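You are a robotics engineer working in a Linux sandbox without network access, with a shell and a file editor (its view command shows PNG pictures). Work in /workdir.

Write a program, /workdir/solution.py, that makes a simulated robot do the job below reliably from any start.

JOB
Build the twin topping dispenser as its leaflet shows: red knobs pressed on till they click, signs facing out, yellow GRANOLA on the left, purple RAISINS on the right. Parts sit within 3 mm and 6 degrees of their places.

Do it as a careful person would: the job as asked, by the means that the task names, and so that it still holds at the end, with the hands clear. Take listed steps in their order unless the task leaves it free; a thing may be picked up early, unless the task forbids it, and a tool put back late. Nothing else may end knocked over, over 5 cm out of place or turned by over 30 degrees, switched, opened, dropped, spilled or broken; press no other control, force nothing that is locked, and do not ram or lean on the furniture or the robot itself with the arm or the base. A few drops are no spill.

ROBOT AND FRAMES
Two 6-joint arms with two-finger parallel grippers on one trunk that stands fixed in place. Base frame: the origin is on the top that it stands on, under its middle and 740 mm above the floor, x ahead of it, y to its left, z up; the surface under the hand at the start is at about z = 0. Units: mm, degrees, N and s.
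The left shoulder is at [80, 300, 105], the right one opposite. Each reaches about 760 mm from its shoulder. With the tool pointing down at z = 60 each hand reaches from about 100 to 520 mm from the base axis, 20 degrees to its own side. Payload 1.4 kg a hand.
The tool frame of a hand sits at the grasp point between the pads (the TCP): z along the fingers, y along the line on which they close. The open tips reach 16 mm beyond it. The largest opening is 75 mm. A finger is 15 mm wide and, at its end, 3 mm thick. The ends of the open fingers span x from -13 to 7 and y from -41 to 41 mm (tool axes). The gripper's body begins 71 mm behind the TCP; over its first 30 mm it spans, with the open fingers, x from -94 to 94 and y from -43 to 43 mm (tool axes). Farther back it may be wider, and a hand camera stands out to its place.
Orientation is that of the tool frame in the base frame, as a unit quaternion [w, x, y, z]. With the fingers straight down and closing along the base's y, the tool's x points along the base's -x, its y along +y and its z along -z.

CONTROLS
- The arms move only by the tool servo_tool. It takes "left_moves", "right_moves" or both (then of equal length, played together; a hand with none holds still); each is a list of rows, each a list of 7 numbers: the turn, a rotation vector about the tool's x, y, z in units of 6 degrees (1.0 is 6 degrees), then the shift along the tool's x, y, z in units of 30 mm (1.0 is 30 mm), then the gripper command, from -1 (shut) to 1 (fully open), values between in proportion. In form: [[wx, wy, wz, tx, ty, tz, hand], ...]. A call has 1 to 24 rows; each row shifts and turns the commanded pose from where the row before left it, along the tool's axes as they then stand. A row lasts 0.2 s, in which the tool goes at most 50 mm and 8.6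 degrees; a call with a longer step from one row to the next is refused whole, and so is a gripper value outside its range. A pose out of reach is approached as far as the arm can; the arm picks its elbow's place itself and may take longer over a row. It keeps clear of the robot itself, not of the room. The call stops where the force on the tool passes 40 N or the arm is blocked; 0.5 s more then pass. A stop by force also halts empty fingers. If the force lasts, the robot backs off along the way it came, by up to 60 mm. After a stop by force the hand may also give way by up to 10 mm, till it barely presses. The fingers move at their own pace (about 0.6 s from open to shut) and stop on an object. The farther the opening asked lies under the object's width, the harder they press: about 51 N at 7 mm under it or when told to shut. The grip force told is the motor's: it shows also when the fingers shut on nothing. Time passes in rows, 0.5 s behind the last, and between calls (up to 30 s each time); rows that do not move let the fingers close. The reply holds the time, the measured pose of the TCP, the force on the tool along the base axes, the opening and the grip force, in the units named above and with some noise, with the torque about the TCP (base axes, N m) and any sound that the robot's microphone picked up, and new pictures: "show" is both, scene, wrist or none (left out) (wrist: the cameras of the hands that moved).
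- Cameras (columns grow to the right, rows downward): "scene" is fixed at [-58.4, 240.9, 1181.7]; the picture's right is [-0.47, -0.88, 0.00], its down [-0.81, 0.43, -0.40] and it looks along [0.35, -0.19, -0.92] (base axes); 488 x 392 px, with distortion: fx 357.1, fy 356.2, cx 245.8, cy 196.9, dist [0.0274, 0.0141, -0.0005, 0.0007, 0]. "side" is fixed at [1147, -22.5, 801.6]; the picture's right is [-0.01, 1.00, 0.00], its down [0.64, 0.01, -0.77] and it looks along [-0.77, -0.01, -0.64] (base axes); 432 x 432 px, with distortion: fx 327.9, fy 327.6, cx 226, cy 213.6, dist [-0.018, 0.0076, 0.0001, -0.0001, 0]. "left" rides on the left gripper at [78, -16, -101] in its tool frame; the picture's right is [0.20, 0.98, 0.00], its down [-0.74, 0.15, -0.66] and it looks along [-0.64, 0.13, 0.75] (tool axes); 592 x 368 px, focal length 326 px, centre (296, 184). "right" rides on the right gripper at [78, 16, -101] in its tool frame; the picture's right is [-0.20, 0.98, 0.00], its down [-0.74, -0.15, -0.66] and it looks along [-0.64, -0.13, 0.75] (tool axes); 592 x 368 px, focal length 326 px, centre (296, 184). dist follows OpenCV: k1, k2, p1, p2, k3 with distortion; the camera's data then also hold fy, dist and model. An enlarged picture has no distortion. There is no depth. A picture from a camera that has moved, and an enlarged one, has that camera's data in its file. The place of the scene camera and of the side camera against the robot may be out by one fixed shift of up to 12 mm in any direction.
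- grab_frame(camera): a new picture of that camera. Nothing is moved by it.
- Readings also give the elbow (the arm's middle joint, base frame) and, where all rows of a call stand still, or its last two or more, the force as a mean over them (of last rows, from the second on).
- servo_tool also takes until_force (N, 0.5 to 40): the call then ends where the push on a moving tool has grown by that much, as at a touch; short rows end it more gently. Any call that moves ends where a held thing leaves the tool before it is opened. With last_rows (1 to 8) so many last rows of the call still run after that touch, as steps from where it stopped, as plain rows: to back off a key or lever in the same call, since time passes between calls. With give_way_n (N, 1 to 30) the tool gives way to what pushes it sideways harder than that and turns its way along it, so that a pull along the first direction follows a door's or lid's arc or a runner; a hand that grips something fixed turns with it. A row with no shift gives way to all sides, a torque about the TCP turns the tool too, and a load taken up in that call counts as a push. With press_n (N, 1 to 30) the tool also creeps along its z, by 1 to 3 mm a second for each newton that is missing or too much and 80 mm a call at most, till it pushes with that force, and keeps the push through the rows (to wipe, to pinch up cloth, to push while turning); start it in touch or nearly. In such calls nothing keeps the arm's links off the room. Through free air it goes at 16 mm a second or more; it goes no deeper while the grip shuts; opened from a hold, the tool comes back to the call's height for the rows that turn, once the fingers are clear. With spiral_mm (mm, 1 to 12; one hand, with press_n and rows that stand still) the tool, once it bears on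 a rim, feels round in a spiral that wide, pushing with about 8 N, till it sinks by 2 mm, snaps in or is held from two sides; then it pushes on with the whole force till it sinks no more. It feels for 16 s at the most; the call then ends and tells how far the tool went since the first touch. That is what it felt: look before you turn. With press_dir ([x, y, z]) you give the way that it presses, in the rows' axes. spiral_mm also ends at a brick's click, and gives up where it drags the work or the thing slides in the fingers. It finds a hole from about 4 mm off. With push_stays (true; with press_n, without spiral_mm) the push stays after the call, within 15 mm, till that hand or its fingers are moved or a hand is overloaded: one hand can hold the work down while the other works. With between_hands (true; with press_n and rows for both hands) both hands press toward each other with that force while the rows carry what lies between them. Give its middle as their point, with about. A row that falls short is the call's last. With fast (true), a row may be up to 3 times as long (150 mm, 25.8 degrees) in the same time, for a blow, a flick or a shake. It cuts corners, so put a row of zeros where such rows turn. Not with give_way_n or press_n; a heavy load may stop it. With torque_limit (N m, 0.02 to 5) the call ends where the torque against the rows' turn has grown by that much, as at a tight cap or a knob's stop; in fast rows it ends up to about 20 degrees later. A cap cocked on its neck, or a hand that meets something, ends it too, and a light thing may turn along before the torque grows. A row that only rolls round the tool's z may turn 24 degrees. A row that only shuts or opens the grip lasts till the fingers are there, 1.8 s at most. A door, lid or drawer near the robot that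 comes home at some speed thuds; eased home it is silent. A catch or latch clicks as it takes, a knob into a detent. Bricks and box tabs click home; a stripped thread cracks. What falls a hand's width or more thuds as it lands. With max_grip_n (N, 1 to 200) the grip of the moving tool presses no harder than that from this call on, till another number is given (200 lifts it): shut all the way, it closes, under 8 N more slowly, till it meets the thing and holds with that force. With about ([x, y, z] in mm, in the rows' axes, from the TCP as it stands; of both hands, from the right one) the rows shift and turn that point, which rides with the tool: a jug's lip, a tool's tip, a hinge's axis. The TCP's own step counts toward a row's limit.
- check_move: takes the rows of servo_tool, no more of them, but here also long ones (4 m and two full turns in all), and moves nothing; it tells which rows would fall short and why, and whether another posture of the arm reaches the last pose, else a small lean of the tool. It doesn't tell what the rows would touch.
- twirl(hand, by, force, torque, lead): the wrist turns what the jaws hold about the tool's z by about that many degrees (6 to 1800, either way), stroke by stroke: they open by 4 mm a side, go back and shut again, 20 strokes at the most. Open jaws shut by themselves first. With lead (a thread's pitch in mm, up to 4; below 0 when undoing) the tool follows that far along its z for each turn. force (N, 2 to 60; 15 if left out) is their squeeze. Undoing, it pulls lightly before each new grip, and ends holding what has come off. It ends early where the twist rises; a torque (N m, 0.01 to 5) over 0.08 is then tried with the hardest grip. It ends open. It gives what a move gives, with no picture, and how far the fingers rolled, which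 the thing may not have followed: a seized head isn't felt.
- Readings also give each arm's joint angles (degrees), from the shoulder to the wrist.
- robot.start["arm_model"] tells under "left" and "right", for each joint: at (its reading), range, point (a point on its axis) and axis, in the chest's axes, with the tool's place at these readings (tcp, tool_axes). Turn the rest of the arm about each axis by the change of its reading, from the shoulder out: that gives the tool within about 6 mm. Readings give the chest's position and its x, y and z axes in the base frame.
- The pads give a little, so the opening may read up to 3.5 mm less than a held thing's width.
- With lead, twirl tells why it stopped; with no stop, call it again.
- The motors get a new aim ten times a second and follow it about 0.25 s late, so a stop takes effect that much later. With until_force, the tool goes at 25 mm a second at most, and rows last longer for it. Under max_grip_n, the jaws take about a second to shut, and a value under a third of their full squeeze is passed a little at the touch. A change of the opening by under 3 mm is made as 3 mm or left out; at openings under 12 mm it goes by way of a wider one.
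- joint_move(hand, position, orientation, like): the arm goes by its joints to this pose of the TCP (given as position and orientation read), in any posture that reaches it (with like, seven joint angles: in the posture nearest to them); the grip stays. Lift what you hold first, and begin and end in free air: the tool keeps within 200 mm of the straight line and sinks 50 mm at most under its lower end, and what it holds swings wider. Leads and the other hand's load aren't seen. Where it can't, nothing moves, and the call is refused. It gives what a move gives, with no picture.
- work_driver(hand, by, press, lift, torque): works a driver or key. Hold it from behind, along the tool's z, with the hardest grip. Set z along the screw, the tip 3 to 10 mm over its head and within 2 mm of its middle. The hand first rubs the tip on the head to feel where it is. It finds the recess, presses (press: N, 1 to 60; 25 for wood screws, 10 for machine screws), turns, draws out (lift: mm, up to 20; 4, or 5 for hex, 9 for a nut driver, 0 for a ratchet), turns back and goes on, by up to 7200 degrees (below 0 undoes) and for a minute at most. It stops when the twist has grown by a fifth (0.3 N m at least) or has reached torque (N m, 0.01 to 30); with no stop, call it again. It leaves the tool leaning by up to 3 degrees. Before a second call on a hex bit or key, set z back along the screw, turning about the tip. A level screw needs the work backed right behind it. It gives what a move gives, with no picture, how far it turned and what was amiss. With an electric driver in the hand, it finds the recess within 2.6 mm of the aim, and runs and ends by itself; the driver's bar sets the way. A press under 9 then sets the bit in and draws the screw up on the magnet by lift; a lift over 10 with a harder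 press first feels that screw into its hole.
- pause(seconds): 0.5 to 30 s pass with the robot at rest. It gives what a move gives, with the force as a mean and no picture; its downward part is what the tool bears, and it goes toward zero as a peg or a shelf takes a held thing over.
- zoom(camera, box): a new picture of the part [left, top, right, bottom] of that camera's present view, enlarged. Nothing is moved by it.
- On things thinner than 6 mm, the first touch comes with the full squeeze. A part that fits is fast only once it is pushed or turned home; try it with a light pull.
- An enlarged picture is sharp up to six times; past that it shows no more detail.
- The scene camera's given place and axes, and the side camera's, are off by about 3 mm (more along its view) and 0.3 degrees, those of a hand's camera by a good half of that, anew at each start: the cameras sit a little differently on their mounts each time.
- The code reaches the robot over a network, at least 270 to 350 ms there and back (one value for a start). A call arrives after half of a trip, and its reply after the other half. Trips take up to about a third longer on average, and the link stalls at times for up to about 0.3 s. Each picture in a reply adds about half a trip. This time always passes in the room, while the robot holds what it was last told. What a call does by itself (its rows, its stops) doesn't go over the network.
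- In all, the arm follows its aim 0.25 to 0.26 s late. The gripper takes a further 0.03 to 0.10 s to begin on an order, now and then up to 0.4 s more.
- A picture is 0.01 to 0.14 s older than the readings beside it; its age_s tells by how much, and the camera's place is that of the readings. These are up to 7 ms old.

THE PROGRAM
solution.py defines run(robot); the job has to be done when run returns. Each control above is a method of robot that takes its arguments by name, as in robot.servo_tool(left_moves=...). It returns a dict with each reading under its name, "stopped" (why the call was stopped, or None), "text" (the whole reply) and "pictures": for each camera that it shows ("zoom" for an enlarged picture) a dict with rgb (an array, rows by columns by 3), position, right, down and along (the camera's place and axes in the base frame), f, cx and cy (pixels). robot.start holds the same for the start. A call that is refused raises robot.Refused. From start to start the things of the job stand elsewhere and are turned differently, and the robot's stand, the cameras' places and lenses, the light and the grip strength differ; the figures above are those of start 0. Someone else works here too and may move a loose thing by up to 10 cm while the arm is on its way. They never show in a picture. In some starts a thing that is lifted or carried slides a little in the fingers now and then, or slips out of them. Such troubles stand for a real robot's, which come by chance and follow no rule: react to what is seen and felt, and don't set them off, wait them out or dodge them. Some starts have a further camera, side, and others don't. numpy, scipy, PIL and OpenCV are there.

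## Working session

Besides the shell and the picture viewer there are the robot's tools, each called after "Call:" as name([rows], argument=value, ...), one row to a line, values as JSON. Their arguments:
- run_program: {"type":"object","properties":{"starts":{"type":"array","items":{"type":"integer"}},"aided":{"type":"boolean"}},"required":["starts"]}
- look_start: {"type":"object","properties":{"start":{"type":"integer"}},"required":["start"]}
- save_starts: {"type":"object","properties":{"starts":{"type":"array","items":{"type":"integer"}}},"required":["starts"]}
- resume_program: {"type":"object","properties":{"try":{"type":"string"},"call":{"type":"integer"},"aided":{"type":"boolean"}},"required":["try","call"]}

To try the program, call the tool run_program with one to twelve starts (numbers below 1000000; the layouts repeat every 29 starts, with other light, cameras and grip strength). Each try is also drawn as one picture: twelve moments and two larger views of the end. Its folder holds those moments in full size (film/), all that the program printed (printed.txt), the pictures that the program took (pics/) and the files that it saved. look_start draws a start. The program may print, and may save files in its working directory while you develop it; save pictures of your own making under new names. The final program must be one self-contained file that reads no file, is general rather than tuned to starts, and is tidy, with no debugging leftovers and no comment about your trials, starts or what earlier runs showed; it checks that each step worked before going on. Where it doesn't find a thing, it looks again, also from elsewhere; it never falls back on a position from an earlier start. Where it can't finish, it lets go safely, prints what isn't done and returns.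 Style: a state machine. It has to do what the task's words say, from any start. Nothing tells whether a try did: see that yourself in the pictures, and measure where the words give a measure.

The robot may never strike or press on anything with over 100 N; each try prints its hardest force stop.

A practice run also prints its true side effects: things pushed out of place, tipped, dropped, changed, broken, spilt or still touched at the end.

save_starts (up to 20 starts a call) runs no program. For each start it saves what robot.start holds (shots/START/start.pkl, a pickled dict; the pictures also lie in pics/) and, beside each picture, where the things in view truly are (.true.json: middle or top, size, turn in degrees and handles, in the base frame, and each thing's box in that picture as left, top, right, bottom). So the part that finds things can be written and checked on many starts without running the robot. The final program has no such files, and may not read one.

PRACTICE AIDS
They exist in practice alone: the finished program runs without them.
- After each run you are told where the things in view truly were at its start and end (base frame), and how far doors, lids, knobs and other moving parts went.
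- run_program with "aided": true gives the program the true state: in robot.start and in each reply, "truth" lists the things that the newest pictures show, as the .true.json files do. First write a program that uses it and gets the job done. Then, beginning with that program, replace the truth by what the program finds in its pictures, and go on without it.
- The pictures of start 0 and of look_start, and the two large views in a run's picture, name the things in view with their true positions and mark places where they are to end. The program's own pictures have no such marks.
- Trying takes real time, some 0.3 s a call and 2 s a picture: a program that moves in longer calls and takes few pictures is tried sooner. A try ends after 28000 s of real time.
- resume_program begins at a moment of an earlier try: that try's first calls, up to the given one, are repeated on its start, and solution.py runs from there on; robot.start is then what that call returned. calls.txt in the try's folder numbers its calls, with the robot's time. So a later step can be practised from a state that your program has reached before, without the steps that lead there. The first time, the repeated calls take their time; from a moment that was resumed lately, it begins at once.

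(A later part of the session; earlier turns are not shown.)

```bash
cd /workdir && cat src/h_*.py
```

```text
# ---------------------------------------------------------------- room, routes and holds

ROOMY = 45.0
CLUTTER_HEIGHT = 170.0
STAND_OFF = 28.0
LIFT = np.array(downward((20, 10, 5)), float)
VIA_POSTURES = np.array([(-10, 85, 60), (-15, 68, 55), (-25, 55, 45), (10, 55, 55), (-45, 92, 75)], float)


def ball_gaps(balls, others):
    """For each ball, the gap to the nearest of the other balls."""
    a, b = balls[..., :3], others[..., :3]
    square = (a ** 2).sum(-1)[..., None] - 2 * a @ np.swapaxes(b, -1, -2) + (b ** 2).sum(-1)[..., None, :]
    return (np.sqrt(np.maximum(square, 0)) - others[..., None, :, 3]).min(-1) - balls[..., 3]


def thing_gaps(balls, things):
    """For each ball, the gap to the nearest of the things, up to ROOMY."""
    rows = balls.reshape(-1, 4)
    gap, size = np.full(len(rows), ROOMY), (rows[:, :3] ** 2).sum(1)
    for thing in things:
        middle = thing.middle
        near = np.flatnonzero(size - 2 * rows[:, :3] @ middle + middle @ middle < (thing.shape.radius + ROOMY + rows[:, 3]) ** 2)
        if len(near):
            distance = thing.shape.distance(apply(inv(thing.pose), rows[near, :3]))
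            gap[near] = np.minimum(gap[near], distance - rows[near, 3])
    return gap.reshape(balls.shape[:-1])


def skin_balls(shape):
    return np.c_[shape.skin, np.zeros(len(shape.skin))]


def backward(tools, out=Z):
    """The direction in which an open hand comes away from a hold."""
    return unit(out - tools[..., :3, 2])


def lifted(q, via, share):
    """Postures with the shoulder, elbow and wrist bent by a share toward those of a via."""
    return q + share * np.isin(range(6), (1, 2, 3)) * (np.r_[0, via, 0, 0] - q)


def spare(width, letting_go=False):
    """The opening with which a hand comes to or leaves a thing of this width."""
    return np.clip(width + (9 if letting_go else 18), NARROWEST, WIDEST)


class Chart:
    """Where the scene camera has seen bare table, and where something unknown of up to CLUTTER_HEIGHT."""

    LOW, CELL, SIZE = np.array([-400.0, -1200.0]), 4.0, (400, 600)
    UNSEEN, BARE, TAKEN = range(3)

    def __init__(self, camera):
        self.camera, self.cells = camera, np.full(self.SIZE, self.UNSEEN, np.uint8)
        self.measure()

    def measure(self):
        self.distances = [self.CELL * cv2.distanceTransform(np.uint8(free), cv2.DIST_L2, 3).clip(0, 999)
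                          for free in (self.cells != self.TAKEN, self.cells == self.BARE)]

    def update(self, view, things):
        """What the robot hides in this view stays as it was."""
        own = np.zeros(view.sight.shape, np.uint8)
        for thing in things:
            outline = view.project(apply(thing.pose, thing.shape.hull))[0]
            cv2.fillConvexPoly(own, cv2.convexHull(outline.round().astype(np.int32)), 1)
        own, robot = cv2.dilate(own, np.ones((13, 13))), cv2.dilate(np.uint8(view.sight < 9999), np.ones((21, 21)))
        known = robot | own
        levels = cv2.GaussianBlur(view.levels(), (0, 0), 1.0)
        slope = np.hypot(cv2.Sobel(levels, -1, 1, 0), cv2.Sobel(levels, -1, 0, 1)).max(2) / 8
        marks, _ = ndimage.label((slope > max(2.2, 7 * view.grain())) & (known == 0))
        busy = cv2.dilate(np.uint8((np.bincount(marks.ravel()) > 25)[marks] & (marks > 0)), np.ones((7, 7)))
        areas, _ = ndimage.label((busy | known) == 0)
        rim = cv2.dilate(own, np.ones((5, 5))) > own
        touching = np.bincount(areas[rim], minlength=areas.max() + 1) > 20
        blobs, _ = ndimage.label(~(touching[areas] & (areas > 0)) & (known == 0))
        hugging = np.bincount(blobs[rim], minlength=blobs.max() + 1)
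        free = (np.bincount(blobs.ravel()) < 300 + 14 * hugging)[blobs] | (blobs == 0)
        seen = np.uint8(np.where(robot, self.UNSEEN, np.where(free, self.BARE, self.TAKEN)))
        grid = np.dstack([np.moveaxis(np.indices(self.SIZE), 0, -1) * self.CELL + self.LOW, np.zeros(self.SIZE)])
        cells = cv2.remap(seen, np.float32(view.project(grid)[0]), None, cv2.INTER_NEAREST, borderValue=self.TAKEN)
        self.cells = np.where(cells == self.UNSEEN, self.cells, cells)
        self.measure()

    def gaps(self, balls, wary=False):
        """For each ball, how far it is at least from unknown things and, if wary, from table that was never seen."""
        eye = self.camera.pose[:3, 3]
        scale = eye[2] / np.maximum(eye[2] - balls[..., 2], 100)
        shadow = eye[:2] + (balls[..., :2] - eye[:2]) * scale[..., None]
        i, j = np.moveaxis(np.clip((shadow - self.LOW) / self.CELL + 0.5, 0, np.subtract(self.SIZE, 1)).astype(int), -1, 0)
        aside = self.distances[wary][i, j] / scale
        if not wary:
            aside = np.maximum(aside, 130 - np.hypot(balls[..., 0] - 60, np.abs(balls[..., 1]) - 300))
        return np.maximum(aside, balls[..., 2] - CLUTTER_HEIGHT) - balls[..., 3]


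class Bench:
    """What stands on the table, and how much room that leaves to the arms."""

    def __init__(self, rig):
        self.rig, self.kinds, self.things = rig, make_kinds(), []
        self.random = np.random.default_rng(0)
        self.taboo, self.chart, self.lost, self.busy = [], Chart(rig.cameras["scene"]), [], np.zeros((0, 3))

    def all(self, name):
        return [t for t in self.things if t.kind.name == name]

    @property
    def stand(self):
        return self.all("stand")[0]

    def body_gaps(self, arm, balls):
        """For each posture, the gap between the arm and the rest of the robot, leaving out the other arm."""
        hand, links = balls[..., :-LINK_COUNT:2, :], balls[..., -LINK_COUNT:, :]
        return np.min([ball_gaps(hand, KEEP_OUT).min(-1), ball_gaps(hand, links[..., :len(LINK_BALLS[1]), :]).min(-1) + 3,
                       ball_gaps(links, MAST).min(-1) + 10], axis=0)

    def room(self, arm, q):
        """For each posture, the least gap around the arm and its load as things now stand."""
        balls = arm.balls(q, arm.opening if arm.load is None else arm.gap)
        other = self.rig.arms[OTHER[arm.name]]
        if arm.load is not None:
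            balls = np.concatenate([carry(arm.frames(q)[..., 6, :, :] @ arm.load.local, skin_balls(arm.load.shape)), balls], -2)
        gaps = np.minimum(thing_gaps(balls, [t for t in self.things if t is not arm.load]), balls[..., 2] - balls[..., 3])
        gaps = np.minimum(gaps, np.maximum(self.chart.gaps(balls) + 15, 12))
        neighbour = ball_gaps(balls[..., ::2, :], other.balls(other.q, other.gap)[::2]).min(-1) - 15
        return np.min([gaps.min(-1), self.body_gaps(arm, balls), neighbour], axis=0)

    def shortfall(self, arm, corners, ends, margin):
        """By how much a way misses the margin, which may shrink toward the ends to the room that is there."""
        q = np.vstack([corners[0], paced(arm, corners, 20)])
        if leeway(q).min() < min(leeway(q[[0, -1]]).min(), 2) - 0.5:
            return np.inf
        way = np.cumsum(np.r_[0, np.linalg.norm(np.diff(arm.reading_at(q)[:, :3, 3], axis=0), axis=1)])
        need = np.minimum(np.minimum(ends[0] + margin / 200 * way, ends[1] + margin / 200 * (way[-1] - way)) - 2, margin)
        return (need - self.room(arm, q)).max()

    def escape(self, arm, start, room):
        """Grow a tree of small steps out of a tight spot till the way up is free."""
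        nodes, parents, needs, tried = [start], [0], [min(room - 1.5, 14)], np.zeros(1)
        for _ in range(60):
            q = np.array(nodes)
            above = lifted(q, VIA_POSTURES[2], 1)
            worth = np.linalg.norm(q - above, axis=1) - 2 * np.array(needs) + 6 * tried + self.random.normal(0, 2, len(q))
            chosen = np.argsort(worth)[:8]
            k = chosen[0]
            if self.shortfall(arm, [q[k], above[k]], (needs[k] + 2, ROOMY), 14) <= 0:
                corners = [above[k]]
                while k:
                    corners.append(q[k])
                    k = parents[k]
                return corners[::-1]
            tried[chosen] += 1
            source = np.repeat(chosen, 10)
            step = self.random.normal(0, (1.6, 1.6, 2, 3.5, 3.5, 5), (len(source), 6)) + 2 * unit(above - q)[source]
            rooms = self.room(arm, q[source] + np.multiply.outer((0.5, 1), step))
            good = np.flatnonzero((rooms.min(0) > np.array(needs)[source]) & (leeway(q[source] + step) > 1.5))
            nodes += list(q[source[good]] + step[good])
            parents += list(source[good])
            needs += [min(max(needs[source[i]], rooms[1, i] - 5), 14) for i in good]
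            tried = np.pad(tried, (0, len(good)))
        raise Setback(f"the {arm.name} arm finds no free way")

    def route(self, arm, goal, start=None):
        """Corners in joint space that lead the arm to the goal with room to spare."""
        start = arm.goal if start is None else start
        ends = self.room(arm, np.array([start, goal]))
        routes = [[start, goal]]
        for via, a, b in itertools.product(VIA_POSTURES, (0, 0.3, 0.6, 1), (0, 0.3, 0.6, 1)):
            routes += [[start, *(lifted(q, via, share) for q, share in ((start, a), (goal, b)) if share), goal]] * bool(a + b)
        routes.sort(key=lambda corners: np.linalg.norm(np.diff(corners, axis=0), axis=1).sum())
        for corners in routes:
            if self.shortfall(arm, corners, ends, 26) <= 0:
                return corners[1:]
        up, down = self.escape(arm, start, ends[0]), self.escape(arm, goal, ends[1])
        if self.shortfall(arm, [up[-1], down[-1]], (ROOMY, ROOMY), 10) > 0:
            raise Setback(f"the {arm.name} arm finds no free way")
        return up + down[::-1] + [goal]

    def viewpoints(self, arm, point, near, far):
        """Postures from which the arm's camera has the point in its picture beyond the fingers, and its places."""
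        q = self.random.uniform((-120, -60, 30, -20, -75, -110), (120, 75, 160, 88, 75, 110), (12000, 6))
        cameras = arm.frames(q)[:, 6] @ arm.camera.local
        eyes = cameras[:, :3, 3].copy()
        along, distance = unit(point - eyes), np.linalg.norm(point - eyes, axis=1)
        right = unit(cross(cameras[:, :3, 1], along))
        cameras[:, :3, :3] = np.stack([right, cross(along, right), along], -1)
        aims = np.array([turn(X, -15) @ turn(Y, a) for a in (-22, -11, 0, 11, 22)])
        q = arm.solve(cameras @ aims[np.arange(len(q)) % len(aims)] @ inv(arm.camera.local))
        good = (leeway(q) > 6) & (distance > near) & (distance < far) & (along[:, 2] < -0.05) & (eyes[:, 2] > 70)
        return q[good], eyes[good]

    def exposure(self, eye, points, balls, but):
        """How many of the points neither the things nor the balls hide from an eye."""
        points = points[~shadowed(eye, points, balls)]
        for thing in self.things:
            if thing is not but and len(points) and shadowed(eye, points, np.r_[thing.middle, thing.shape.radius][None]).any():
                points = points[~thing.shape.hides(*(apply(inv(thing.pose), p) for p in (eye, points)))]
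        return len(points)

    def vantage(self, arm, points, near, far, liking, postures=None):
        """The cost of the best posture from which the arm's camera sees the points, and that posture. Liking rates
        the lines of sight; the other arm is to be left room for its postures."""
        other, point = self.rig.arms[OTHER[arm.name]], points.mean(0)
        busy = other.balls(np.array([other.goal] if postures is None else postures), other.gap)
        q, eyes = self.viewpoints(arm, point, near, far)
        if self.rig.sees(arm.name, point + 40 * np.vstack([np.eye(3), -np.eye(3)])) > 0.9 and postures is not None:
            q, eyes = np.vstack([q, arm.goal]), np.vstack([eyes, arm.camera.pose[:3, 3]])
        way = np.linalg.norm(q - arm.goal, axis=1)
        cost = np.linalg.norm(eyes - point, axis=1) / far - liking(unit(eyes - point)) + np.minimum(way / 40, 0.6) + way / 400 \
            + np.maximum(150 - SIDE[arm.name] * eyes[:, 1], 0) / 200 * (postures is not None)
        index = np.argsort(cost)[:500]
        index = index[ball_gaps(arm.balls(q[index], arm.gap)[:, ::3], busy.reshape(-1, 4)[::3]).min(1, initial=999) > 75][:200]
        index = index[self.room(arm, q[index]) > 30][:60]
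        blockers = np.vstack([busy[-1], FURNITURE])
        costs = [cost[k] - 4 * self.exposure(eyes[k], points, blockers, other.load) / len(points) for k in index]
        return (min(costs), q[index[np.argmin(costs)]]) if costs else (np.inf, arm.goal)

    def seat(self, kind, station):
        """Where a part belongs, following the part that it sits on."""
        place = self.stand.pose @ shift(STATIONS[station], 0, 0)
        for base in self.all(kind.base):
            if base.station == station:
                own = base.kind.twin(base.pose, place @ base.kind.seat) @ inv(base.kind.seat)
                at = apply(own, kind.seat[:3, 3])
                if base.kind.name != "wheel":
                    place = place @ turn(Z, yaw_of(inv(place) @ own))
                return moved(place @ kind.seat, at - apply(place, kind.seat[:3, 3]))
        return place @ kind.seat

    def free_spots(self, thing, count=7):
        """Spots on the table, far apart, with room for the thing and a hand."""
        grid = np.array([(x, y, 25, 0) for x in range(100, 561, 20) for y in range(-640, 641, 20)], float)
        others = [t for t in self.things if t is not thing]
        size = 0.8 * thing.shape.radius + norm(thing.shape.middle[:2])
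        gap = np.min([thing_gaps(grid + (0, 0, 0, size), others), ball_gaps(grid, FURNITURE) - size - 25,
                      self.chart.gaps(grid, wary=True) - size - 10], axis=0)
        spots = []
        worth = np.where(gap > min(12, gap.max() - 1), gap, -999)
        worth -= np.maximum(200 - np.linalg.norm(grid[:, None, :2] - self.busy[:, :2], axis=2).min(1, initial=999), 0)
        while len(spots) < count and worth.max() > -500:
            middle = 1 if len(spots) < 4 else 0.1
            spots.append(grid[np.argmax(worth - middle * 0.25 * np.abs(grid[:, 1]) - 0.1 * np.abs(grid[:, 0] - 300)), :2])
            worth[np.linalg.norm(grid[:, :2] - spots[-1], axis=1) < 90] = -999
        return spots


class Site:
    """A place where a thing may be taken or left. For each arm and hold it tells the cost, and the twin pose of the
    thing and the way that suit best."""

    def __init__(self, bench, thing, holds, pose=None, station=None, ways=None):
        kind = thing.kind
        self.bench, self.thing, self.station = bench, thing, station
        self.others = [t for t in bench.things if t is not thing]
        self.pose = pose if station is None else bench.seat(kind, station)
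        self.own_ways = ways is None and station is not None
        self.ways = ways = kind.ways if self.own_ways else LIFT if ways is None else ways
        if station is not None:
            ways = ways @ bench.stand.pose[:3, :3].T
        self.out = unit(ways[0, -3] - ways[0, -2])
        self.lenience = 3.0 * (np.arange(len(holds)) == 0) * thing.carried
        poses, widths, costs = (np.array(c) for c in zip(*holds))
        twin, way, hold = np.indices((len(kind.symmetry), len(ways), len(holds))).reshape(3, -1)
        tools = self.pose @ kind.symmetry[twin] @ poses[hold]
        extra = 0.5 * costs[hold] + np.array([self.way_cost(w) for w in ways])[way]
        total = np.array([self.rate(arm, tools, widths[hold], ways[way], hold, extra) for arm in bench.rig.arms.values()])
        total = total.reshape(2, -1, len(holds))
        self.cost, best = total.min(1), total.argmin(1)
        self.twin, self.way = kind.symmetry[best // len(ways)], best % len(ways)

    def way_cost(self, way):
        """A high release costs a little; the load has to pass the loose things and start in free air."""
        if not self.own_ways:
            return 0.0
        balls = carry(np.array([moved(self.pose, o) for o in np.linspace(way[0], way[1], 5)]), skin_balls(self.thing.shape))
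        loose = [t for t in self.others if t.parent is None and t is not self.bench.stand]
        gap = min(thing_gaps(balls, loose).min(), thing_gaps(balls[0], self.others).min() + 4,
                  ball_gaps(balls, FURNITURE).min())
        return 0.08 * way[-1, 2] + 0.3 * max(norm(way[-1, :2]) - 2, 0) + (max(15 - gap, 0) / 8) ** 2 if gap > 4 else np.inf

    def rate(self, arm, tools, widths, ways, holds, extra):
        bench, held = self.bench, moved(tools, ways[:, -1])
        index = np.flatnonzero((tools[:, 2, 2] < 0.3) & np.isfinite(extra))
        index = index[leeway(arm.solve(held[index])) > 2]
        away, offsets = backward(tools[index], self.out), ways[index]
        stops = [moved(held[index], d * away) for d in (0, 12, STAND_OFF)] \
            + [moved(tools[index], offset) for offset in (offsets[:, 0], offsets[:, :2].mean(1), offsets[:, 1])]
        q = arm.solve(np.stack(stops, 1))
        least = leeway(q).min(1)
        sight = apply(inv(arm.mount), (self.pose[:3, 3] - tools[index, :3, 3])[:, None] @ tools[index, :3, :3])[:, 0]
        cost = extra[index] + (np.maximum(16 - least, 0) / 9) ** 2 + (q[:, 0, 5] / 130) ** 2 + (q[:, 0, 4] / 110) ** 2 \
            + 2 * ramp(np.abs(sight[:, 1]) / sight[:, 2].clip(1), 0.4, 0.8) ** 2
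        if self.own_ways and self.thing.kind.name == "knob":
            led = q[:, 0] + arm.bend(q[:, 0], self.pose[:3, 3]) @ bench.stand.pose[:3, :3] @ (26 * THRUST)
            cost += (np.maximum(np.maximum(led - HIGH, LOW - led).max(1), 0) / 7) ** 2
        for failed in (posture for who, posture in bench.taboo if who is arm):
            cost += 6 * np.exp(-((q - failed) ** 2).sum(-1).min(1) / 15 ** 2)
        opening = spare(widths[index], self.station is not None)
        keep = least > 2
        for part in (slice(0, 1), slice(1, None)):
            if part.start:
                keep &= best_few(np.where(keep, cost, np.inf), holds[index], 6)
            index, q, cost, opening = index[keep], q[keep], cost[keep], opening[keep]
            balls = arm.balls(q[:, part], np.broadcast_to(opening[:, None], q[:, part].shape[:2]))
            slack = np.minimum(balls[..., 3], 12) / 2
            gap = (thing_gaps(balls, self.others) - slack).min((1, 2), initial=99)
            gap = np.minimum(gap, bench.body_gaps(arm, balls).min(1) - 3)
            floor = (balls[..., 2] - balls[..., 3] - slack).min((1, 2), initial=99)
            own = balls[:, :3 - part.start, :-LINK_COUNT]
            local = apply(inv(self.pose), own[..., :3] - ways[index, -1, None, None])
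            fits = (self.thing.shape.distance(local) - own[..., 3]).min((1, 2), initial=99) > 0.7
            cost += 0.7 * (np.maximum(8 - gap, 0) / 5) ** 2 + 4 * ramp(-bench.chart.gaps(balls).min((1, 2), initial=99), -8, 30)
            lenience = self.lenience[holds[index]]
            keep = (gap + lenience > 0.5) & (floor + lenience > 1) & (fits | (lenience > 0))
        total = np.full(len(tools), np.inf)
        total[index[keep]] = cost[keep]
        return total


def best_few(cost, groups, count):
    """Which costs are among the lowest few of their group."""
    order = np.lexsort((cost, groups))
    rank = np.arange(len(order)) - np.searchsorted(groups[order], groups[order])
    return (rank < count)[np.argsort(order)]


class Move:
    """One arm takes a thing with one hold at one site and leaves it at another."""

    def __init__(self, cost, source, target, side, number, holds):
        self.cost, self.thing, self.target = cost, target.thing, target
        self.arm = list(target.bench.rig.arms.values())[side]
        self.hold, self.width = holds[number][:2]
        self.twin = target.twin[side, number]
        self.way = target.ways[target.way[side, number]]
        if target.own_ways:
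            self.twin = self.thing.kind.lean @ self.twin
        if source is not None:
            self.hold, self.twin = source.twin[side, number] @ self.hold, self.twin @ inv(source.twin[side, number])


RELAY_COST = 4.0


def plan_push(bench, thing, short):
    """The move in which a hand pushes a pan home by its tab."""
    holds, start = pushes((0, thing.shape.lower[1], 14), 8), -short - 6
    way = np.array([(0, start, 20), (0, start, 0), (0, start / 2, 0), (0, 0, 0)])
    site = Site(bench, thing, holds, station=thing.station, ways=way[None])
    return Move(site.cost.min(), None, site, *np.unravel_index(site.cost.argmin(), site.cost.shape), holds)


def attitudes_down():
    return np.array([around @ turn(Y, 180 - lean) @ roll for lean in range(5, 78, 12)
                     for around in turns(Z, 18) for roll in turns(Z, 12)])


def plan_drop(bench, arm):
    """A tool pose in which the load, however it hangs, is as upright as may be and just above a free spot."""
    load, attitudes = arm.load, attitudes_down()
    hang = attitudes @ load.local
    bottom = carry(hang, skin_balls(load.shape))[..., 2].min(1)
    hand = carry(attitudes, arm.hand_balls(arm.gap + 12))
    lowest = np.minimum((hand[..., 2] - hand[..., 3]).min(1) - 2, bottom)
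    middles = hang[:, :2, :3] @ load.shape.middle + hang[:, :2, 3]
    tools = np.concatenate([moved(attitudes, np.c_[spot - middles, 2 - lowest]) for spot in bench.free_spots(load)])
    cost = np.resize(0.3 * (bottom - lowest) - 10 * hang[:, 2, 2], len(tools))
    q = arm.solve(np.stack([tools, moved(tools, STAND_OFF * Z)], 1))
    order = np.argsort(cost)
    order = order[leeway(q[order]).min(1) > 5][:300]
    order = order[bench.room(arm, q[order, 1]) > 12]
    if not len(order):
        raise Setback(f"there is no place for the {load.kind.name}")
    return tools[order[0]]


def plan_brace(bench, arm, station, busy):
    """The tool pose, fingertip and force with which an arm best holds the stand down, clear of the busy balls."""
    spots = np.array([(x, y, 85) for x in (-116, 0, 116) for y in (-22, 10, 42)] + [(x, -68, 9) for x in (-120, 0, 120)], float)
    worth = (1 - 0.55 * ramp(np.abs(spots[:, 0] - 1.5 * STATIONS[station]), 0, 230)) * (1 - 0.3 * ramp(spots[:, 1], 0, 50))
    attitudes = attitudes_down()
    fingers = carry(attitudes, arm.hand_balls(0.0)[:2 * len(FINGER_BALLS)])
    lowest = fingers[np.arange(len(fingers)), np.argmin(fingers[..., 2] - fingers[..., 3], axis=1)]
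    spot, attitude = np.indices((len(spots), len(attitudes))).reshape(2, -1)
    tips = apply(bench.stand.pose, spots)[spot]
    tools = moved(attitudes[attitude], tips - lowest[attitude, :3] + lowest[attitude, 3:] * Z)
    q = arm.solve(np.stack([moved(tools, 9 * Z), moved(tools, STAND_OFF * Z)], 1))
    index = np.flatnonzero(leeway(q).min(1) > 4)
    bend = -arm.bend(q[index, 0], tips[index])[..., 2]
    force = np.minimum(22 / np.abs(bend).max(1), 25)
    led = q[index, 0] + 1.4 * force[:, None] * bend
    cost = (np.maximum(10 - leeway(led), 0) / 6) ** 2 + (q[index, 0, 5] / 130) ** 2 - worth[spot[index]] * force / 4
    order = np.argsort(cost)
    order = order[(cost[order] < -0.5) & (leeway(led[order]) > 1)]
    for part in np.array_split(order, len(order) // 100 + 1):
        for postures in (led, q[index, 0], q[index, 1]):
            part = part[ball_gaps(arm.balls(postures[part], 0.0)[:, ::2], busy[::2]).min(1, initial=99) > 28]
        part = part[np.all(bench.room(arm, q[index[part]]) > (6.5, 10), axis=1)]
        if len(part):
            return tools[index[part[0]]], tips[index[part[0]]], force[part[0]]
    return None


def plan_move(bench, thing, station, carrier=None, width=None, patience=6.0):
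    """The first move that brings the thing to its seat, by way of the table if it has to be taken anew.
    With no station, the move that puts it on a free spot."""
    holds = thing.kind.holds if carrier is None else [(inv(thing.local), width, 0.0)]
    source = Site(bench, thing, holds, thing.pose) if carrier is None else None
    taking = source.cost if source else np.array([[0 if arm is carrier else np.inf] for arm in bench.rig.arms.values()])

    def best_move(target, rest):
        total = taking + target.cost[:, :len(taking.T)] + rest
        return Move(total.min(), source, target, *np.unravel_index(total.argmin(), total.shape), holds)

    def spots():
        return [Site(bench, thing, holds, flat(x, y, yaw) @ rest) for x, y in bench.free_spots(thing)
                for rest in (thing.kind.rests if thing.tumbled else thing.kind.perches) for period in [thing.kind.period(rest)]
                for yaw in np.arange(0, period - 1, 45 if period > 180 else 30)]

    if station is None:
        return min((best_move(site, 0) for site in spots()), key=lambda move: move.cost)
    seat = Site(bench, thing, holds, station=station)
    direct = best_move(seat, 0)
    penalty = RELAY_COST * (1 + thing.relays + 2 * (thing.kind.name in SIGNS))
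    if direct.cost < patience + penalty - RELAY_COST or np.isinf(taking).all():
        return direct
    if carrier is not None:
        holds = holds + thing.kind.holds
        seat = Site(bench, thing, holds, station=station)
    relays = spots()
    costs = np.array([site.cost.ravel() for site in relays])
    rest = (costs + seat.cost.ravel()).min(1) + penalty
    hops = np.array([(costs + row).min(1) for row in costs]) + penalty
    for _ in range(2):
        rest = np.minimum(rest, (hops + rest).min(1))
    return min([direct] + [best_move(site, value) for site, value in zip(relays, rest)], key=lambda move: move.cost)


def plan_clearing(bench, plan, cost, thing, station):
    """A move that takes away the loose part which makes a plan cost so much, or None."""
    bench.busy = np.array([thing.middle, apply(bench.seat(thing.kind, station), thing.shape.middle)])
    options = []
    for blocker in [t for t in bench.things if t is not thing and t.parent is None and t.kind.holds and t.relays < 3]:
        if np.linalg.norm(bench.busy - blocker.middle, axis=1).min() < 150 + blocker.shape.radius:
            things, bench.things = bench.things, [t for t in bench.things if t is not blocker]
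            eased, bench.things = plan().cost, things
            if eased + 2 * RELAY_COST < cost:
                move = plan_move(bench, blocker, None)
                options.append((eased + move.cost + 2 * RELAY_COST, move))
    total, move = min(options, key=lambda pair: pair[0], default=(np.inf, None))
    return move if total < cost else None
```

```bash
cd /workdir && cat src/i_*.py
```

```text
# ---------------------------------------------------------------- finding things and keeping track of them

TABLE_LOW, TABLE_HIGH = np.array([-60.0, -840.0]), np.array([760.0, 840.0])
ON_TABLE = (0.05, 0.05, 2.5, 2.0, 2.0, 0.05)
SHIFTED = (0.05, 0.05, 7, 7, 7, 0.05)
IN_HAND = (1.2, 2.0, 1.2, 1.0, 0.5, 1.0)
SLID = (1.5, 14, 1.5, 4, 0.5, 5)
SEATED = (0.7, 0.7, 1.5, 1.0, 1.0, 1.0)
ASKEW = (4, 4, 4, 2, 2, 6)
FOUND, PRESENT, PROOF = 0.72, 0.17, 0.4


class Lost(Setback):
    def __init__(self, thing):
        super().__init__(f"the {thing.kind.name} isn't where it was")
        self.thing = thing


def table_points(step):
    """Points of the table that an arm can reach."""
    points = np.mgrid[TABLE_LOW[0]:TABLE_HIGH[0]:step, TABLE_LOW[1]:TABLE_HIGH[1]:step, 0:1].reshape(3, -1).T
    return points[np.hypot(points[:, 0] - 60, np.abs(points[:, 1]) - 300) < 730]


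class Search:
    """Slides a shape's edges and colour over the table as one view shows it, block by block and level by level."""

    LEVEL, BLOCK, RIM = 15.0, 420.0, 270.0

    def __init__(self, view, cell):
        self.view, self.cell, self.layers, self.maps = view, cell, {}, {}
        self.low = TABLE_LOW - self.RIM
        self.grid = np.moveaxis(np.mgrid[tuple(slice(a, b, cell) for a, b in zip(self.low, TABLE_HIGH + 2 * self.RIM))], 0, -1)

    def layer(self, level, channel):
        """Edges of one direction, or one tint, as they would lie at the height of a level."""
        if level not in self.maps:
            pixels, depth = self.view.project(np.dstack([self.grid, np.full(self.grid.shape[:2], level * self.LEVEL)]))
            pixels = np.where(depth[..., None] > 20, pixels, -9).clip(-9, 9999).round().astype(np.int16)
            blocked = cv2.remap(self.view.sight, pixels, None, cv2.INTER_NEAREST) < depth
            self.maps[level] = np.where(blocked[..., None], np.int16(-9), pixels)
        if (level, channel) not in self.layers:
            if isinstance(channel, str):
                colours = cv2.remap(cv2.blur(self.view.rgb, (3, 3)), self.maps[level], None, cv2.INTER_NEAREST)
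                layer = 100 * self.view.likeness(colours, channel) * (self.maps[level][..., 0] >= 0)
            else:
                image = self.view.edge_maps(3 if self.cell < 4 else 5)[channel]
                layer = cv2.remap(image.view(np.uint8), self.maps[level], None, cv2.INTER_NEAREST).view(np.int8)
            self.layers[level, channel] = layer.astype(np.int8)
        return self.layers[level, channel]

    def tally(self, points, channels, count):
        """The mean over the points of their layers, for each shift of them within a block."""
        eye = self.view.camera.pose[:3, 3]
        levels = np.round(points[:, 2] / self.LEVEL).astype(int)
        slid = eye + (points - eye) * ((eye[2] - levels * self.LEVEL) / (eye[2] - points[:, 2]))[:, None]
        cells = np.round((slid[:, :2] - self.low) / self.cell).astype(int) - count // 2
        total = np.zeros((count, count), np.int16)
        for (i, j), level, channel in zip(cells.clip(0, np.array(self.grid.shape[:2]) - count).tolist(), levels.tolist(), channels):
            total += self.layer(level, channel)[i:i + count, j:j + count]
        return total / np.float32(100 * len(points))

    def candidates(self, kind, rests):
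        """Likely poses, the best first."""
        shape, view, found = kind.shape, self.view, []
        size = min(self.BLOCK, 0.4 * view.camera.pose[2, 3])
        count = int(size / self.cell) + 2
        middles = np.unique((table_points(40)[view.shows(table_points(40)), :2] - TABLE_LOW) // size, axis=0)
        for (x, y), rest in itertools.product(TABLE_LOW + (middles + 0.5) * size, rests):
            period = kind.period(rest)
            yaws = np.linspace(0, period, int(np.radians(period) * shape.radius / (2.0 * self.cell)) + 1, endpoint=False)
            best, best_yaw = np.full((count, count), -1, np.float32), np.zeros((count, count))
            for yaw in yaws if period > 20 else [0]:
                node = Node(flat(x, y, yaw) @ rest, shape=shape)
                index = facing_edges(view, node, shape.radius * view.f / (9 * norm(view.camera.pose[:3, 3] - (x, y, 0))))
                eye = apply(inv(node.pose), view.camera.pose[:3, 3])
                index = index[~shape.hides(eye, shape.points[index] + 0.3 * shape.out[index])]
                if len(index) < 8:
                    continue
                points, _, normal, _ = edge_geometry(view, node, index[np.argsort(shape.rank[index])[:90]])
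                inside, around = apply(node.pose, shape.inner[:14]), view.surroundings(node)
                variety = min(0.4 + 4 * np.linalg.eigvalsh(normal.T @ normal / len(normal))[0], 1)
                score = variety * self.tally(points, direction_bins(normal).tolist(), count) \
                    + 0.35 * (self.tally(inside, [shape.tint] * 14, count) - self.tally(around, [shape.tint] * 14, count))
                best_yaw[score > best] = yaw
                best = np.maximum(best, score)
            peaks = (best == ndimage.maximum_filter(best, int(shape.radius / self.cell / 2) + 3)) & (best > 0.15)
            found += [(best[i, j], flat(x + (i - count // 2) * self.cell, y + (j - count // 2) * self.cell, best_yaw[i, j]) @ rest)
                      for i, j in np.argwhere(peaks)]
        return sorted(found, key=lambda pair: -pair[0])


class Sight:
    """Fits the things on the bench to what the cameras show."""

    def __init__(self, bench):
        self.bench, self.rig, self.belief = bench, bench.rig, bench.rig.belief
        self.views, self.overview, self.phantoms = [], None, []

    def hiders(self, but=None):
        return [t for t in self.bench.things if t is not but] + [f for arm in self.rig.arms.values() for f in arm.fingers]

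    def missing(self):
        return [name for name, count in STOCK.items() if len(self.bench.all(name)) < count]

    def trial(self, views, kind, pose, spread, about, but=None):
        """Fit a thing of that kind near a pose, with the cameras as they are."""
        belief, node = Belief(), Node(pose, shape=kind.shape)
        belief.doubt(node, spread, about=about)
        fit = Fit(belief, views, [node], self.hiders(but))
        fit.align(views[0], [node])
        return node, fit.refine()

    def find(self, view):
        """Add what the view shows of the missing things. Those that were there before may have fallen over."""
        searches = {}
        for name in self.missing():
            kind = self.bench.kinds[name]
            if name == "rack":
                signs = [t for t in self.bench.things if t.kind.name in SIGNS and t.parent is None]
                poses = [(0.5, sign.pose @ shift(0, y, -4)) for sign in signs for y in (-26, 26)]
            else:
                cell = 6.0 if kind.shape.radius > 120 else 3.0
                fallen = kind.rests[1:] * any(t.kind is kind and t.proven for t in self.bench.lost)
                poses = searches.setdefault(cell, Search(view, cell)).candidates(kind, [kind.delivered, *fallen])
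            rated = [self.rate(view, kind, *pair) for pair in [p for p in poses[:80] if self.plausible(view, kind, p[1])][:8]]
            for worth, pose in sorted(rated, key=lambda pair: -pair[0]):
                worth *= 0.8 ** sum(norm(pose[:2, 3] - spot) < 30 for spot in self.phantoms)
                if worth > FOUND * kind.clarity ** 0.5 and name in self.missing() and self.plausible(view, kind, pose):
                    self.add(kind, pose)

    def add(self, kind, pose):
        """Put a thing on the bench; a lost one of its kind comes back with all that rides on it."""
        thing = next((t for t in self.bench.lost if t.kind is kind), None) or Thing(kind, pose)
        if thing in self.bench.lost:
            self.bench.lost.remove(thing)
            if kind.name == "stand":
                pose = min((pose @ look for look in kind.looks), key=lambda T: apart(T, thing.pose)[1])
        thing.ride_on(None, pose)
        thing.tumbled, thing.unread, thing.proven = pose[2, 2] < 0.9, kind.name in SIGNS, False
        self.bench.things.append(thing)
        self.unsettle(thing)

    def forget(self, thing):
        if thing in self.bench.things:
            self.bench.things.remove(thing)
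            self.bench.lost.append(thing)
            self.phantoms += [thing.pose[:2, 3]] * (not thing.proven)
        thing.station = None

    def rate(self, view, kind, score, pose, but=None):
        """How well a thing of that kind can be made to fit near a pose, in edges and colour, and the pose that does."""
        tries = [self.trial([view], kind, pose @ look, (0.05, 0.05, 3, 3, 3, 0.05), shift(pose[:3, 3]), but)
                 for look in kind.looks]
        node, fit = max(tries, key=lambda pair: pair[1].support[pair[0]])
        support = fit.support[node] * min(fit.seen[node] / max(20, 0.4 * kind.shape.radius), 1)
        tint = view.tint_of(node, self.hiders(but))
        return (score + support) * (0.3 + 0.7 * ramp(tint, 0.1, 0.6 if kind.shape.tint in HUES else 0.3)), node.pose

    def plausible(self, view, kind, pose):
        """The leaflet faces the robot, a part has table around it, and nothing lies within another thing."""
        if kind.name == "leaflet" and pose[:3, 1] @ pose[:3, 3] < 0:
            return False
        if kind.holds and view.share(view.surroundings(Node(pose, shape=kind.shape)), "grey", []) < 0.35:
            return False
        balls, middle = carry(pose, skin_balls(kind.shape)), apply(pose, kind.shape.middle)
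        others = [t for t in self.bench.things if not {kind.name, t.kind.name} <= {"rack", *SIGNS} and t.parent not in self.bench.lost]
        inside = [np.all(np.abs(apply(inv(t.pose), middle) - t.shape.middle) < (t.shape.upper - t.shape.lower) / 2)
                  for t in others if t.kind.name not in ("stand", "pan")]
        return not any(inside) and thing_gaps(balls, others).min() > -0.5 and ball_gaps(balls, self.rig.blockers(None)).min() > -25

    def fit(self, views):
        fit = Fit(self.belief, views, self.bench.things, self.hiders())
        for view in views:
            fit.align(view, self.bench.things)
        return fit.refine((10, 5, 3))

    def audit(self, view, thing):
        """The view's evidence for each way round that a thing on the table might be."""
        trials = [self.trial([view], thing.kind, thing.pose @ look, ON_TABLE, shift(thing.middle), thing)
                  for look in thing.kind.looks]
        return np.array([fit.evidence(node) for node, fit in trials])

    def lettering(self, view, sign):
        """Which face of a sign the view shows (-1 front, 1 back), and how much its middle differs from its plain top."""
        face = np.sign(apply(inv(sign.pose), view.camera.pose[:3, 3])[1])
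        bands = []
        for heights in ((15.5, 17, 18.5, 20), (27, 29, 31)):
            points = apply(sign.pose, np.array([(x, 2.3 * face, z) for x in np.arange(-18, 18.1, 0.75) for z in heights]))
            u, v = view.project(points[unhidden(view, points, self.hiders(sign))])[0].round().astype(int).T
            if len(u) < 0.5 * len(points):
                return face, None
            bands.append(view.levels()[v, u].mean(1))
        middle, top = (np.ptp(np.percentile(band, (12, 88))) for band in bands)
        return face, middle - top

    def doubts(self, thing):
        """The frame in which a thing may have moved, by how much it usually has, and by how much at worst."""
        if thing.parent is None:
            return shift(thing.pose[:3, 3]), ON_TABLE, SHIFTED
        if thing.carried:
            return thing.parent.pose @ shift(PAD), IN_HAND, SLID
        return shift(thing.middle), SEATED, ASKEW

    def unsettle(self, thing):
        about, usual, _ = self.doubts(thing)
        self.belief.doubt(thing, usual, about=about)

    def study(self, views, suspect=None):
        """Fit all things to the views. Gives the fit and, if the suspect rather seems to have been shifted or to be
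        the other way round, the change that this takes."""
        fit, change = self.fit(views), None
        if suspect is not None:
            about, _, worst = self.doubts(suspect)
            looks = suspect.kind.looks if suspect.parent is None else suspect.kind.misfits[:1 if suspect.carried else None]
            floor = -np.inf if suspect.station is None else self.bench.seat(suspect.kind, suspect.station)[2, 3] - 2
            best = 1.1 * fit.evidence(suspect) + 1.5
            for look in looks:
                node, trial = self.trial(views, suspect.kind, suspect.pose @ look, worst, about, suspect)
                if trial.evidence(node) > best and node.pose[2, 3] > floor:
                    way, angle = apart(node.pose, suspect.pose)
                    best, change = trial.evidence(node), inv(suspect.pose) @ node.pose if way > 1.5 or angle > 2 else None
        return fit, change

    def look(self, thing, arm, afar=False):
        """Look at a thing with an arm's camera and, if wanted or needed, with the others that see it."""
        for each in self.bench.things:
            about, usual, _ = self.doubts(each)
            self.belief.doubt(each, np.multiply(usual, 0.2 if usual is IN_HAND else 0.04), 1.0, about)
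        views = self.views = [self.rig.view(arm.name)]
        if not afar:
            fit, change = self.study(views, thing)
            if change is None and fit.evidence(thing) > 7:
                return self.conclude(fit, thing)
            fit.undo()
        points = apply(thing.pose, thing.shape.skin)
        frame = np.vstack([points, thing.middle + 48 * np.vstack([np.eye(3), -np.eye(3)])])
        shares = {c: self.rig.sees(c, points) for c in self.rig.cameras if c != arm.name}
        views += filter(None, [self.rig.view(c, frame) for c in sorted(shares, key=lambda c: -shares[c])[:2] if shares[c] > 0.3])
        fit, change = self.study(views, thing)
        if change is not None:
            fit.undo()
            thing.local = thing.local @ change
            self.unsettle(thing)
            fit = self.fit(views)
        return self.conclude(fit, thing)

    def conclude(self, fit, thing):
        lost = [t for t in self.bench.things if fit.seen[t] > (15 if t is thing else 60) and fit.support[t] < PRESENT * t.kind.clarity
                and (t is thing or t.parent is None and t.kind.clarity == 1)]
        if lost:
            fit.undo()
            raise Lost(lost[0] if thing not in lost else thing)
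        return self.accept(fit)

    def accept(self, fit):
        """Take a fit to close views for good. It proves the things that it shows clearly."""
        fit.accept()
        for thing in fit.things:
            thing.proven |= fit.seen[thing] > 25 and fit.support[thing] > PROOF * thing.kind.clarity
        return fit

    def chart(self):
        self.bench.chart.update(self.overview, self.bench.things)
```

```bash
cd /workdir && sed -n 1,330p src/j_*.py
```

```text
# ---------------------------------------------------------------- the job

ASIDE = np.array([135.0, 12, 35, 10, 0, 0])
HOME = np.array([60.0, -15, 68, 55, 0, 0])
CRAMPED, PATIENCE, MISHAPS = 14.0, 160, 16
LETTERED = 9.0
SWAY = 7 * turns(Z, 8)[:, :2, 0]
PROBES = ((0, 0), (0, 0), (1.1, 0.6), (-1.1, -0.6), (-1.1, 1.1), (1.1, -1.1), (2, 0), (-2, 0), (0, 2), (0, -2))


def outward(arm, q):
    return q * (SIDE[arm.name], 1, 1, 1, 1, 1)


class Job:
    """The state machine: each state does one step, checks it and gives the state that comes next."""

    def __init__(self, robot):
        self.rig = Rig(robot)
        self.bench = Bench(self.rig)
        self.sight = Sight(self.bench)
        self.arms = list(self.rig.arms.values())
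        self.state, self.move, self.station, self.hold = self.wake, None, None, None
        self.calibrated, self.stage, self.probes, self.most, self.idle, self.mishaps, self.fumbles = False, 0, 0, 0, 0, 0, 0
        self.blind_spots, self.reviews, self.snaps = [], 0, np.inf

    def step(self):
        placed = sum(t.station is not None for t in self.bench.things) if self.state == self.choose else 0
        if placed > self.most:
            self.most, self.idle, self.mishaps, self.bench.taboo = placed, 0, 0, []
        self.idle += 1
        if self.idle > PATIENCE or self.mishaps > MISHAPS:
            self.state = self.give_up
        try:
            self.state = self.state()
        except Exception as setback:
            self.note(setback)
            self.state = self.recover

    def note(self, setback):
        print(f"{self.state.__name__}: {setback}")
        self.trouble, self.mishaps, self.fumbles = setback, self.mishaps + 1, self.fumbles + 1
        if not isinstance(setback, Lost) and self.state in (self.approach, self.grasp, self.carry, self.set_down, self.line_up,
                                                            self.insert, self.withdraw, self.shove):
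            self.bench.taboo.append((self.move.arm, self.move.arm.goal))

    @property
    def carrier(self):
        return next((arm for arm in self.arms if arm.load is not None), None)

    # -------- ways of moving

    def other(self, arm):
        return self.rig.arms[OTHER[arm.name]]

    def make_way(self, arm, postures):
        """Send the other arm home if it stands where this one has to go."""
        other = self.other(arm)
        balls = arm.balls(np.array(postures), WIDEST).reshape(-1, 4)
        for retreat in (HOME, ASIDE):
            if ball_gaps(balls, other.balls(other.q, other.gap)).min() < 55:
                self.travel(other, outward(other, retreat))

    def set_opening(self, arm, opening):
        """Have the fingers go to an opening with the next move, leaving a tight spot first."""
        before, arm.opening = arm.opening, float(opening)
        if opening > before and self.bench.room(arm, arm.goal[None])[0] < 8:
            arm.opening = before
            self.travel(arm, lifted(arm.goal, VIA_POSTURES[1], 1))
        arm.opening = float(opening)

    def route(self, arm, goal):
        try:
            return self.bench.route(arm, goal)
        except Setback:
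            other = self.other(arm)
            self.rig.move({other: self.bench.route(other, outward(other, HOME))})
            return self.bench.route(arm, goal)

    def travel(self, arm, goal):
        self.rig.move({arm: self.route(arm, goal)})

    def posture(self, arm, tool):
        q = arm.solve(tool)
        if leeway(q) < 0:
            raise Setback(f"the {arm.name} arm doesn't reach")
        return q

    def arrive(self, arm, tool, check):
        """Travel to a pose, stopping a hand's width short of it to check that nothing has moved."""
        path = np.vstack([arm.goal, paced(arm, [arm.goal, *self.route(arm, self.posture(arm, tool))], 10)])
        left = np.linalg.norm(arm.frames(path)[:, 6, :3, 3] - tool[:3, 3], axis=1)
        stop = max(np.flatnonzero(left > 110), default=0)
        if stop:
            self.rig.move({arm: path[1:stop + 1]})
            self.rig.settle(arm, 3, 1)
        before = {t: t.pose for t in self.bench.things if t is not arm.load}
        check()
        if any(apart(pose, t.pose)[0] > 8 or apart(pose, t.pose)[1] > 10 for t, pose in before.items()):
            return False
        self.rig.move({arm: path[stop + 1:]}, 18)
        return True

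    def watch(self, arm, postures, points):
        """Let the other arm look at the points from across this arm's own line of sight."""
        other = self.other(arm)
        own_line = unit((arm.frames(postures[-1])[6] @ arm.camera.local)[:3, 3] - points.mean(0))
        q = self.bench.vantage(other, points, 220, 720,
                               lambda lines: -2 * (lines @ own_line) ** 2 - 1.5 * np.abs(lines[:, 2] - 0.35), postures)[1]
        if norm(q - other.goal) > 0.1:
            self.travel(other, q)
        self.make_way(arm, postures)

    def face(self, points, near, far, liking):
        """Bring the camera of whichever free arm does it best before the points. Gives that arm."""
        options = [(*self.bench.vantage(arm, points, near, far, liking), arm) for arm in self.arms if arm.load is None]
        cost, q, arm = min(options, key=lambda option: option[0])
        if np.isfinite(cost):
            self.set_opening(arm, WIDEST)
            self.travel(arm, q)
        return arm

    # -------- finding the parts

    def wake(self):
        self.rig.move({arm: [lifted(arm.q, VIA_POSTURES[0], 1), outward(arm, HOME), outward(arm, ASIDE)] for arm in self.arms})
        return self.survey

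    def survey(self):
        """With the arms out of the way, find the things that are new or no longer where they were."""
        for arm in self.arms:
            goal = outward(arm, ASIDE if arm.load is None else HOME)
            if norm(arm.goal - goal) > 1:
                self.travel(arm, goal)
        points = table_points(40)
        view = self.sight.overview = self.rig.panorama("scene", np.vstack([points, points[points[:, 0] > 500] + 260 * Z]), 0.8)
        if self.bench.things:
            fit = self.sight.fit([view])
            fit.undo()
            for thing in fit.things[:]:
                if thing.parent is None and fit.seen[thing] > 12 and fit.support[thing] < 0.3 * thing.kind.clarity:
                    self.sight.forget(thing)
        self.sight.find(view)
        self.sight.fit([view]).accept()
        self.sight.chart()
        hidden = points[~view.shows(points + 15 * Z) & (ball_gaps(np.c_[points, np.full(len(points), 25)], FURNITURE) > 0)]
        near = hidden[np.argsort(np.linalg.norm(hidden - (250, 0, 0), axis=1))]
        self.blind_spots = [t.middle * (1, 1, 0) for t in self.bench.lost] + list(near[:len(near) // 2]) + list(table_points(230))
        if self.carrier and not self.carrier.load.carried:
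            self.carrier.load = None
        if not self.calibrated:
            return self.calibrate
        if self.carrier:
            return self.carry if self.carrier.load in self.bench.things and self.fumbles < 3 else self.lay_aside
        return self.choose

    def search(self):
        """Look for what is missing from close by: where it was, where the scene camera is blind, and then all over."""
        if not self.blind_spots:
            raise Setback(f"no {' and no '.join(self.sight.missing())} is to be seen")
        spot = self.blind_spots.pop(0)
        arm = self.face(spot + 45 * COMPASS + 15 * Z, 260, 480, lambda lines: 2 * lines[:, 2])
        view = self.rig.view(arm.name)
        self.sight.accept(self.sight.fit([view]))
        self.sight.find(view)
        self.sight.chart()
        spots = np.reshape(self.blind_spots, (-1, 3))
        seen = [k for k in unhidden(view, spots + 15 * Z, self.sight.hiders()) if norm(spots[k] - spot) < 130]
        self.blind_spots = list(np.delete(spots, seen, 0))
        return self.choose

    def confirm(self):
        """Look from close by at a thing that so far was only seen from afar."""
        thing = next(t for t in self.bench.things if not t.proven)
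        arm = self.face(apply(thing.pose, thing.shape.skin), 150 + thing.shape.radius, 320 + 2 * thing.shape.radius,
                        lambda lines: -2 * np.abs(lines[:, 2] - 0.7))
        self.sight.look(thing, arm)
        if self.sight.rate(self.sight.views[0], thing.kind, 0, thing.pose, thing)[0] < 0.26 * thing.kind.clarity:
            raise Lost(thing)
        thing.proven = True
        return self.choose

    def read_signs(self):
        """Tell the lettered face of each sign from the plain one."""
        sign = next(t for t in self.bench.things if t.unread)
        face = apply(sign.pose, np.array([(x, y, z) for x in (-18, 0, 18) for y in (-3, 3) for z in (16, 30)], float))
        arm = self.face(face, 130, 330, lambda lines: 4 * np.minimum(np.abs(lines @ sign.pose[:3, 1]), 0.75))
        self.sight.look(sign, arm)
        side, contrast = self.sight.lettering(self.sight.views[0], sign)
        print("lettering", sign.kind.name, side, contrast)
        if contrast is not None:
            sign.unread = False
            if (contrast > LETTERED) == (side > 0):
                sign.pose = sign.pose @ HALF_TURN
        return self.choose

    def calibrate(self):
        """Each arm learns where its hand truly is by looking at the things from postures that differ widely."""
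        votes = {thing: np.zeros(len(thing.kind.looks)) for thing in self.bench.things if len(thing.kind.looks) > 1}
        for arm in self.arms:
            near = sorted(self.bench.things, key=lambda t: norm(t.middle - arm.shoulder[:3, 3] - 250 * X))[:8]
            point, done = np.mean([t.middle for t in near], axis=0), []
            postures, eyes = self.bench.viewpoints(arm, point, 300, 600)
            postures = postures[(eyes[:, 2] > 230) & (np.abs(postures[:, 0]) < 100)][:400]
            postures = postures[(self.bench.room(arm, postures) > 35) & (arm.balls(postures, WIDEST)[:, :-LINK_COUNT, 2].min(1) > 150)]
            for _ in range(8):
                spread = [np.linalg.norm(postures - q, axis=1) for q in done] or [-np.linalg.norm(postures - lifted(postures, VIA_POSTURES[0], 1) * (1, 1, 1, 1, 0, 0), axis=1)]
                best = np.argmax(np.min(spread, axis=0))
                self.travel(arm, postures[best])
                view = self.rig.view(arm.name)
                fit = self.sight.fit([view])
                if sum(fit.support[t] * fit.seen[t] for t in fit.things) > 0.3 * sum(fit.seen.values()) + 20:
                    self.sight.accept(fit)
                    done.append(postures[best])
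                    self.sight.find(view)
                    for thing in votes:
                        votes[thing] += self.sight.audit(view, thing) if fit.seen[thing] > 15 else 0
                else:
                    fit.undo()
                postures = np.delete(postures, best, 0)
                if len(done) == 4:
                    break
            self.travel(arm, outward(arm, HOME))
        for thing, vote in votes.items():
            print(thing.kind.name, vote.round())
            if vote.max() > 1.1 * vote[0] + 5:
                thing.pose = thing.pose @ thing.kind.looks[vote.argmax()]
                self.sight.unsettle(thing)
        self.sight.chart()
        self.calibrated = True
        return self.choose

    # -------- bringing a part

    def open_seats(self):
        """The kinds and stations of the first step that isn't done."""
        for step in STEPS:
            seats = [(name, k) for k, name in enumerate(step) if not any(t.station == k for t in self.bench.all(name))]
            if seats:
                return seats
        return []

    def choose(self):
        self.bench.busy, self.fumbles = np.zeros((0, 3)), 0
        for pan in self.bench.all("pan") if self.bench.all("stand") else []:
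            if pan.station is not None and not self.sits(pan):
                return self.plan_shove(pan)
        seats = self.open_seats()
        if not seats and "stand" not in self.sight.missing():
            return self.review
        needed = {"stand", *(name for name, _ in seats)} if not self.blind_spots else {*STOCK} - {"leaflet", "rack"}
        if needed & {*self.sight.missing()}:
            return self.search
        if not all(t.proven for t in self.bench.things):
            return self.confirm
        if seats[0][0] in SIGNS and any(t.unread for t in self.bench.things):
            return self.read_signs
        moves = {(thing, station): plan_move(self.bench, thing, station)
                 for name, station in seats for thing in self.bench.all(name) if thing.station is None}

        def total(pair):
            later = [m.cost for (t, s), m in moves.items() if t is not pair[0] and s != pair[1]]
            return min(moves[pair].cost, 999) + 0.99 * min(later + [99]) - 0.5 * pair[0].relays * (len(moves) > 1)

        thing, self.station = min(moves, key=total)
        self.move = moves[thing, self.station]
        return self.begin(lambda: plan_move(self.bench, thing, self.station), self.approach, self.choose)

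    def begin(self, plan, onward, again):
        """Go on with the planned move, or first with one that makes room for it."""
        thing = self.move.thing
        if self.move.cost > CRAMPED:
            clearing = plan_clearing(self.bench, plan, self.move.cost, thing, self.station)
            if clearing:
                self.move, self.station, onward = clearing, None, self.approach
        if not np.isfinite(self.move.cost):
            raise Setback(f"no hand can bring the {thing.kind.name} to its place")
        move = self.move
        taking = [moved(move.thing.pose, offset) @ move.hold for offset in LIFT[0, [0, -1]]]
        return onward if self.allowed(self.way_tools(move.hold)) and (onward != self.approach or self.allowed(taking)) else again

    def way_tools(self, hold):
        return [self.place(offset) @ hold for offset in self.move.way]

    def allowed(self, tools):
        """Ask the robot about poses of the hand, and about some around the last; what it refuses is shunned."""
        arm, margin = self.move.arm, max(6 - len(self.bench.taboo) // 2, 0)
        postures = arm.solve(np.array([*tools, *(moved(tools[-1], margin * step) for step in (X, Y, -X, -Y, -Z))]))
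        if self.rig.allows(arm, postures[leeway(postures) > -9], spare(self.move.width)):
            return True
        self.bench.taboo.append((arm, postures[len(tools) - 1]))
        return False

    def approach(self):
        arm, thing = self.move.arm, self.move.thing
        tool = thing.pose @ self.move.hold
        self.make_way(arm, [self.posture(arm, tool)])
        self.set_opening(arm, spare(self.move.width))
        if not self.arrive(arm, moved(tool, STAND_OFF * backward(tool)), lambda: self.sight.look(thing, arm)):
            return self.choose
        self.rig.settle(arm, 2, 1)
        self.sight.look(thing, arm)
        way, angle = apart(tool, thing.pose @ self.move.hold)
        return self.grasp if way < 10 and angle < 10 else self.choose

    def grasp(self):
        arm, thing, hold = self.move.arm, self.move.thing, self.move.hold
        tool = thing.pose @ hold
        self.rig.line(arm, moved(tool, 16 * backward(tool)))
        self.rig.line(arm, tool)
        if arm.lag() > 6:
            raise Setback("the fingers met something")
        self.rig.settle(arm, 1.0, 2)
        self.rig.grip(arm, 0)
        miss = twist(shift(-PAD) @ inv(arm.hand.pose) @ thing.pose @ hold @ shift(PAD)) * (0, 1, 0, 1, 0, 1)
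        if abs(arm.gap + 1.5 - self.move.width) > 4:
            raise Setback(f"the fingers shut to {arm.gap} mm")
        arm.load, lift = thing, LIFT[0, 0] if thing.parent is None else self.bench.stand.pose[:3, :3] @ thing.kind.ways[0, -3]
        thing.ride_on(arm.hand, arm.hand.pose @ shift(PAD) @ untwist(miss) @ shift(-PAD) @ inv(hold))
        self.sight.unsettle(thing)
        self.rig.line(arm, moved(tool, lift))
        return self.carry

    def check_load(self, afar=False):
        arm = self.carrier
        if abs(arm.gap + 1.5 - self.move.width) > 7:
            raise Lost(arm.load)
        self.sight.look(arm.load, arm, afar)
```

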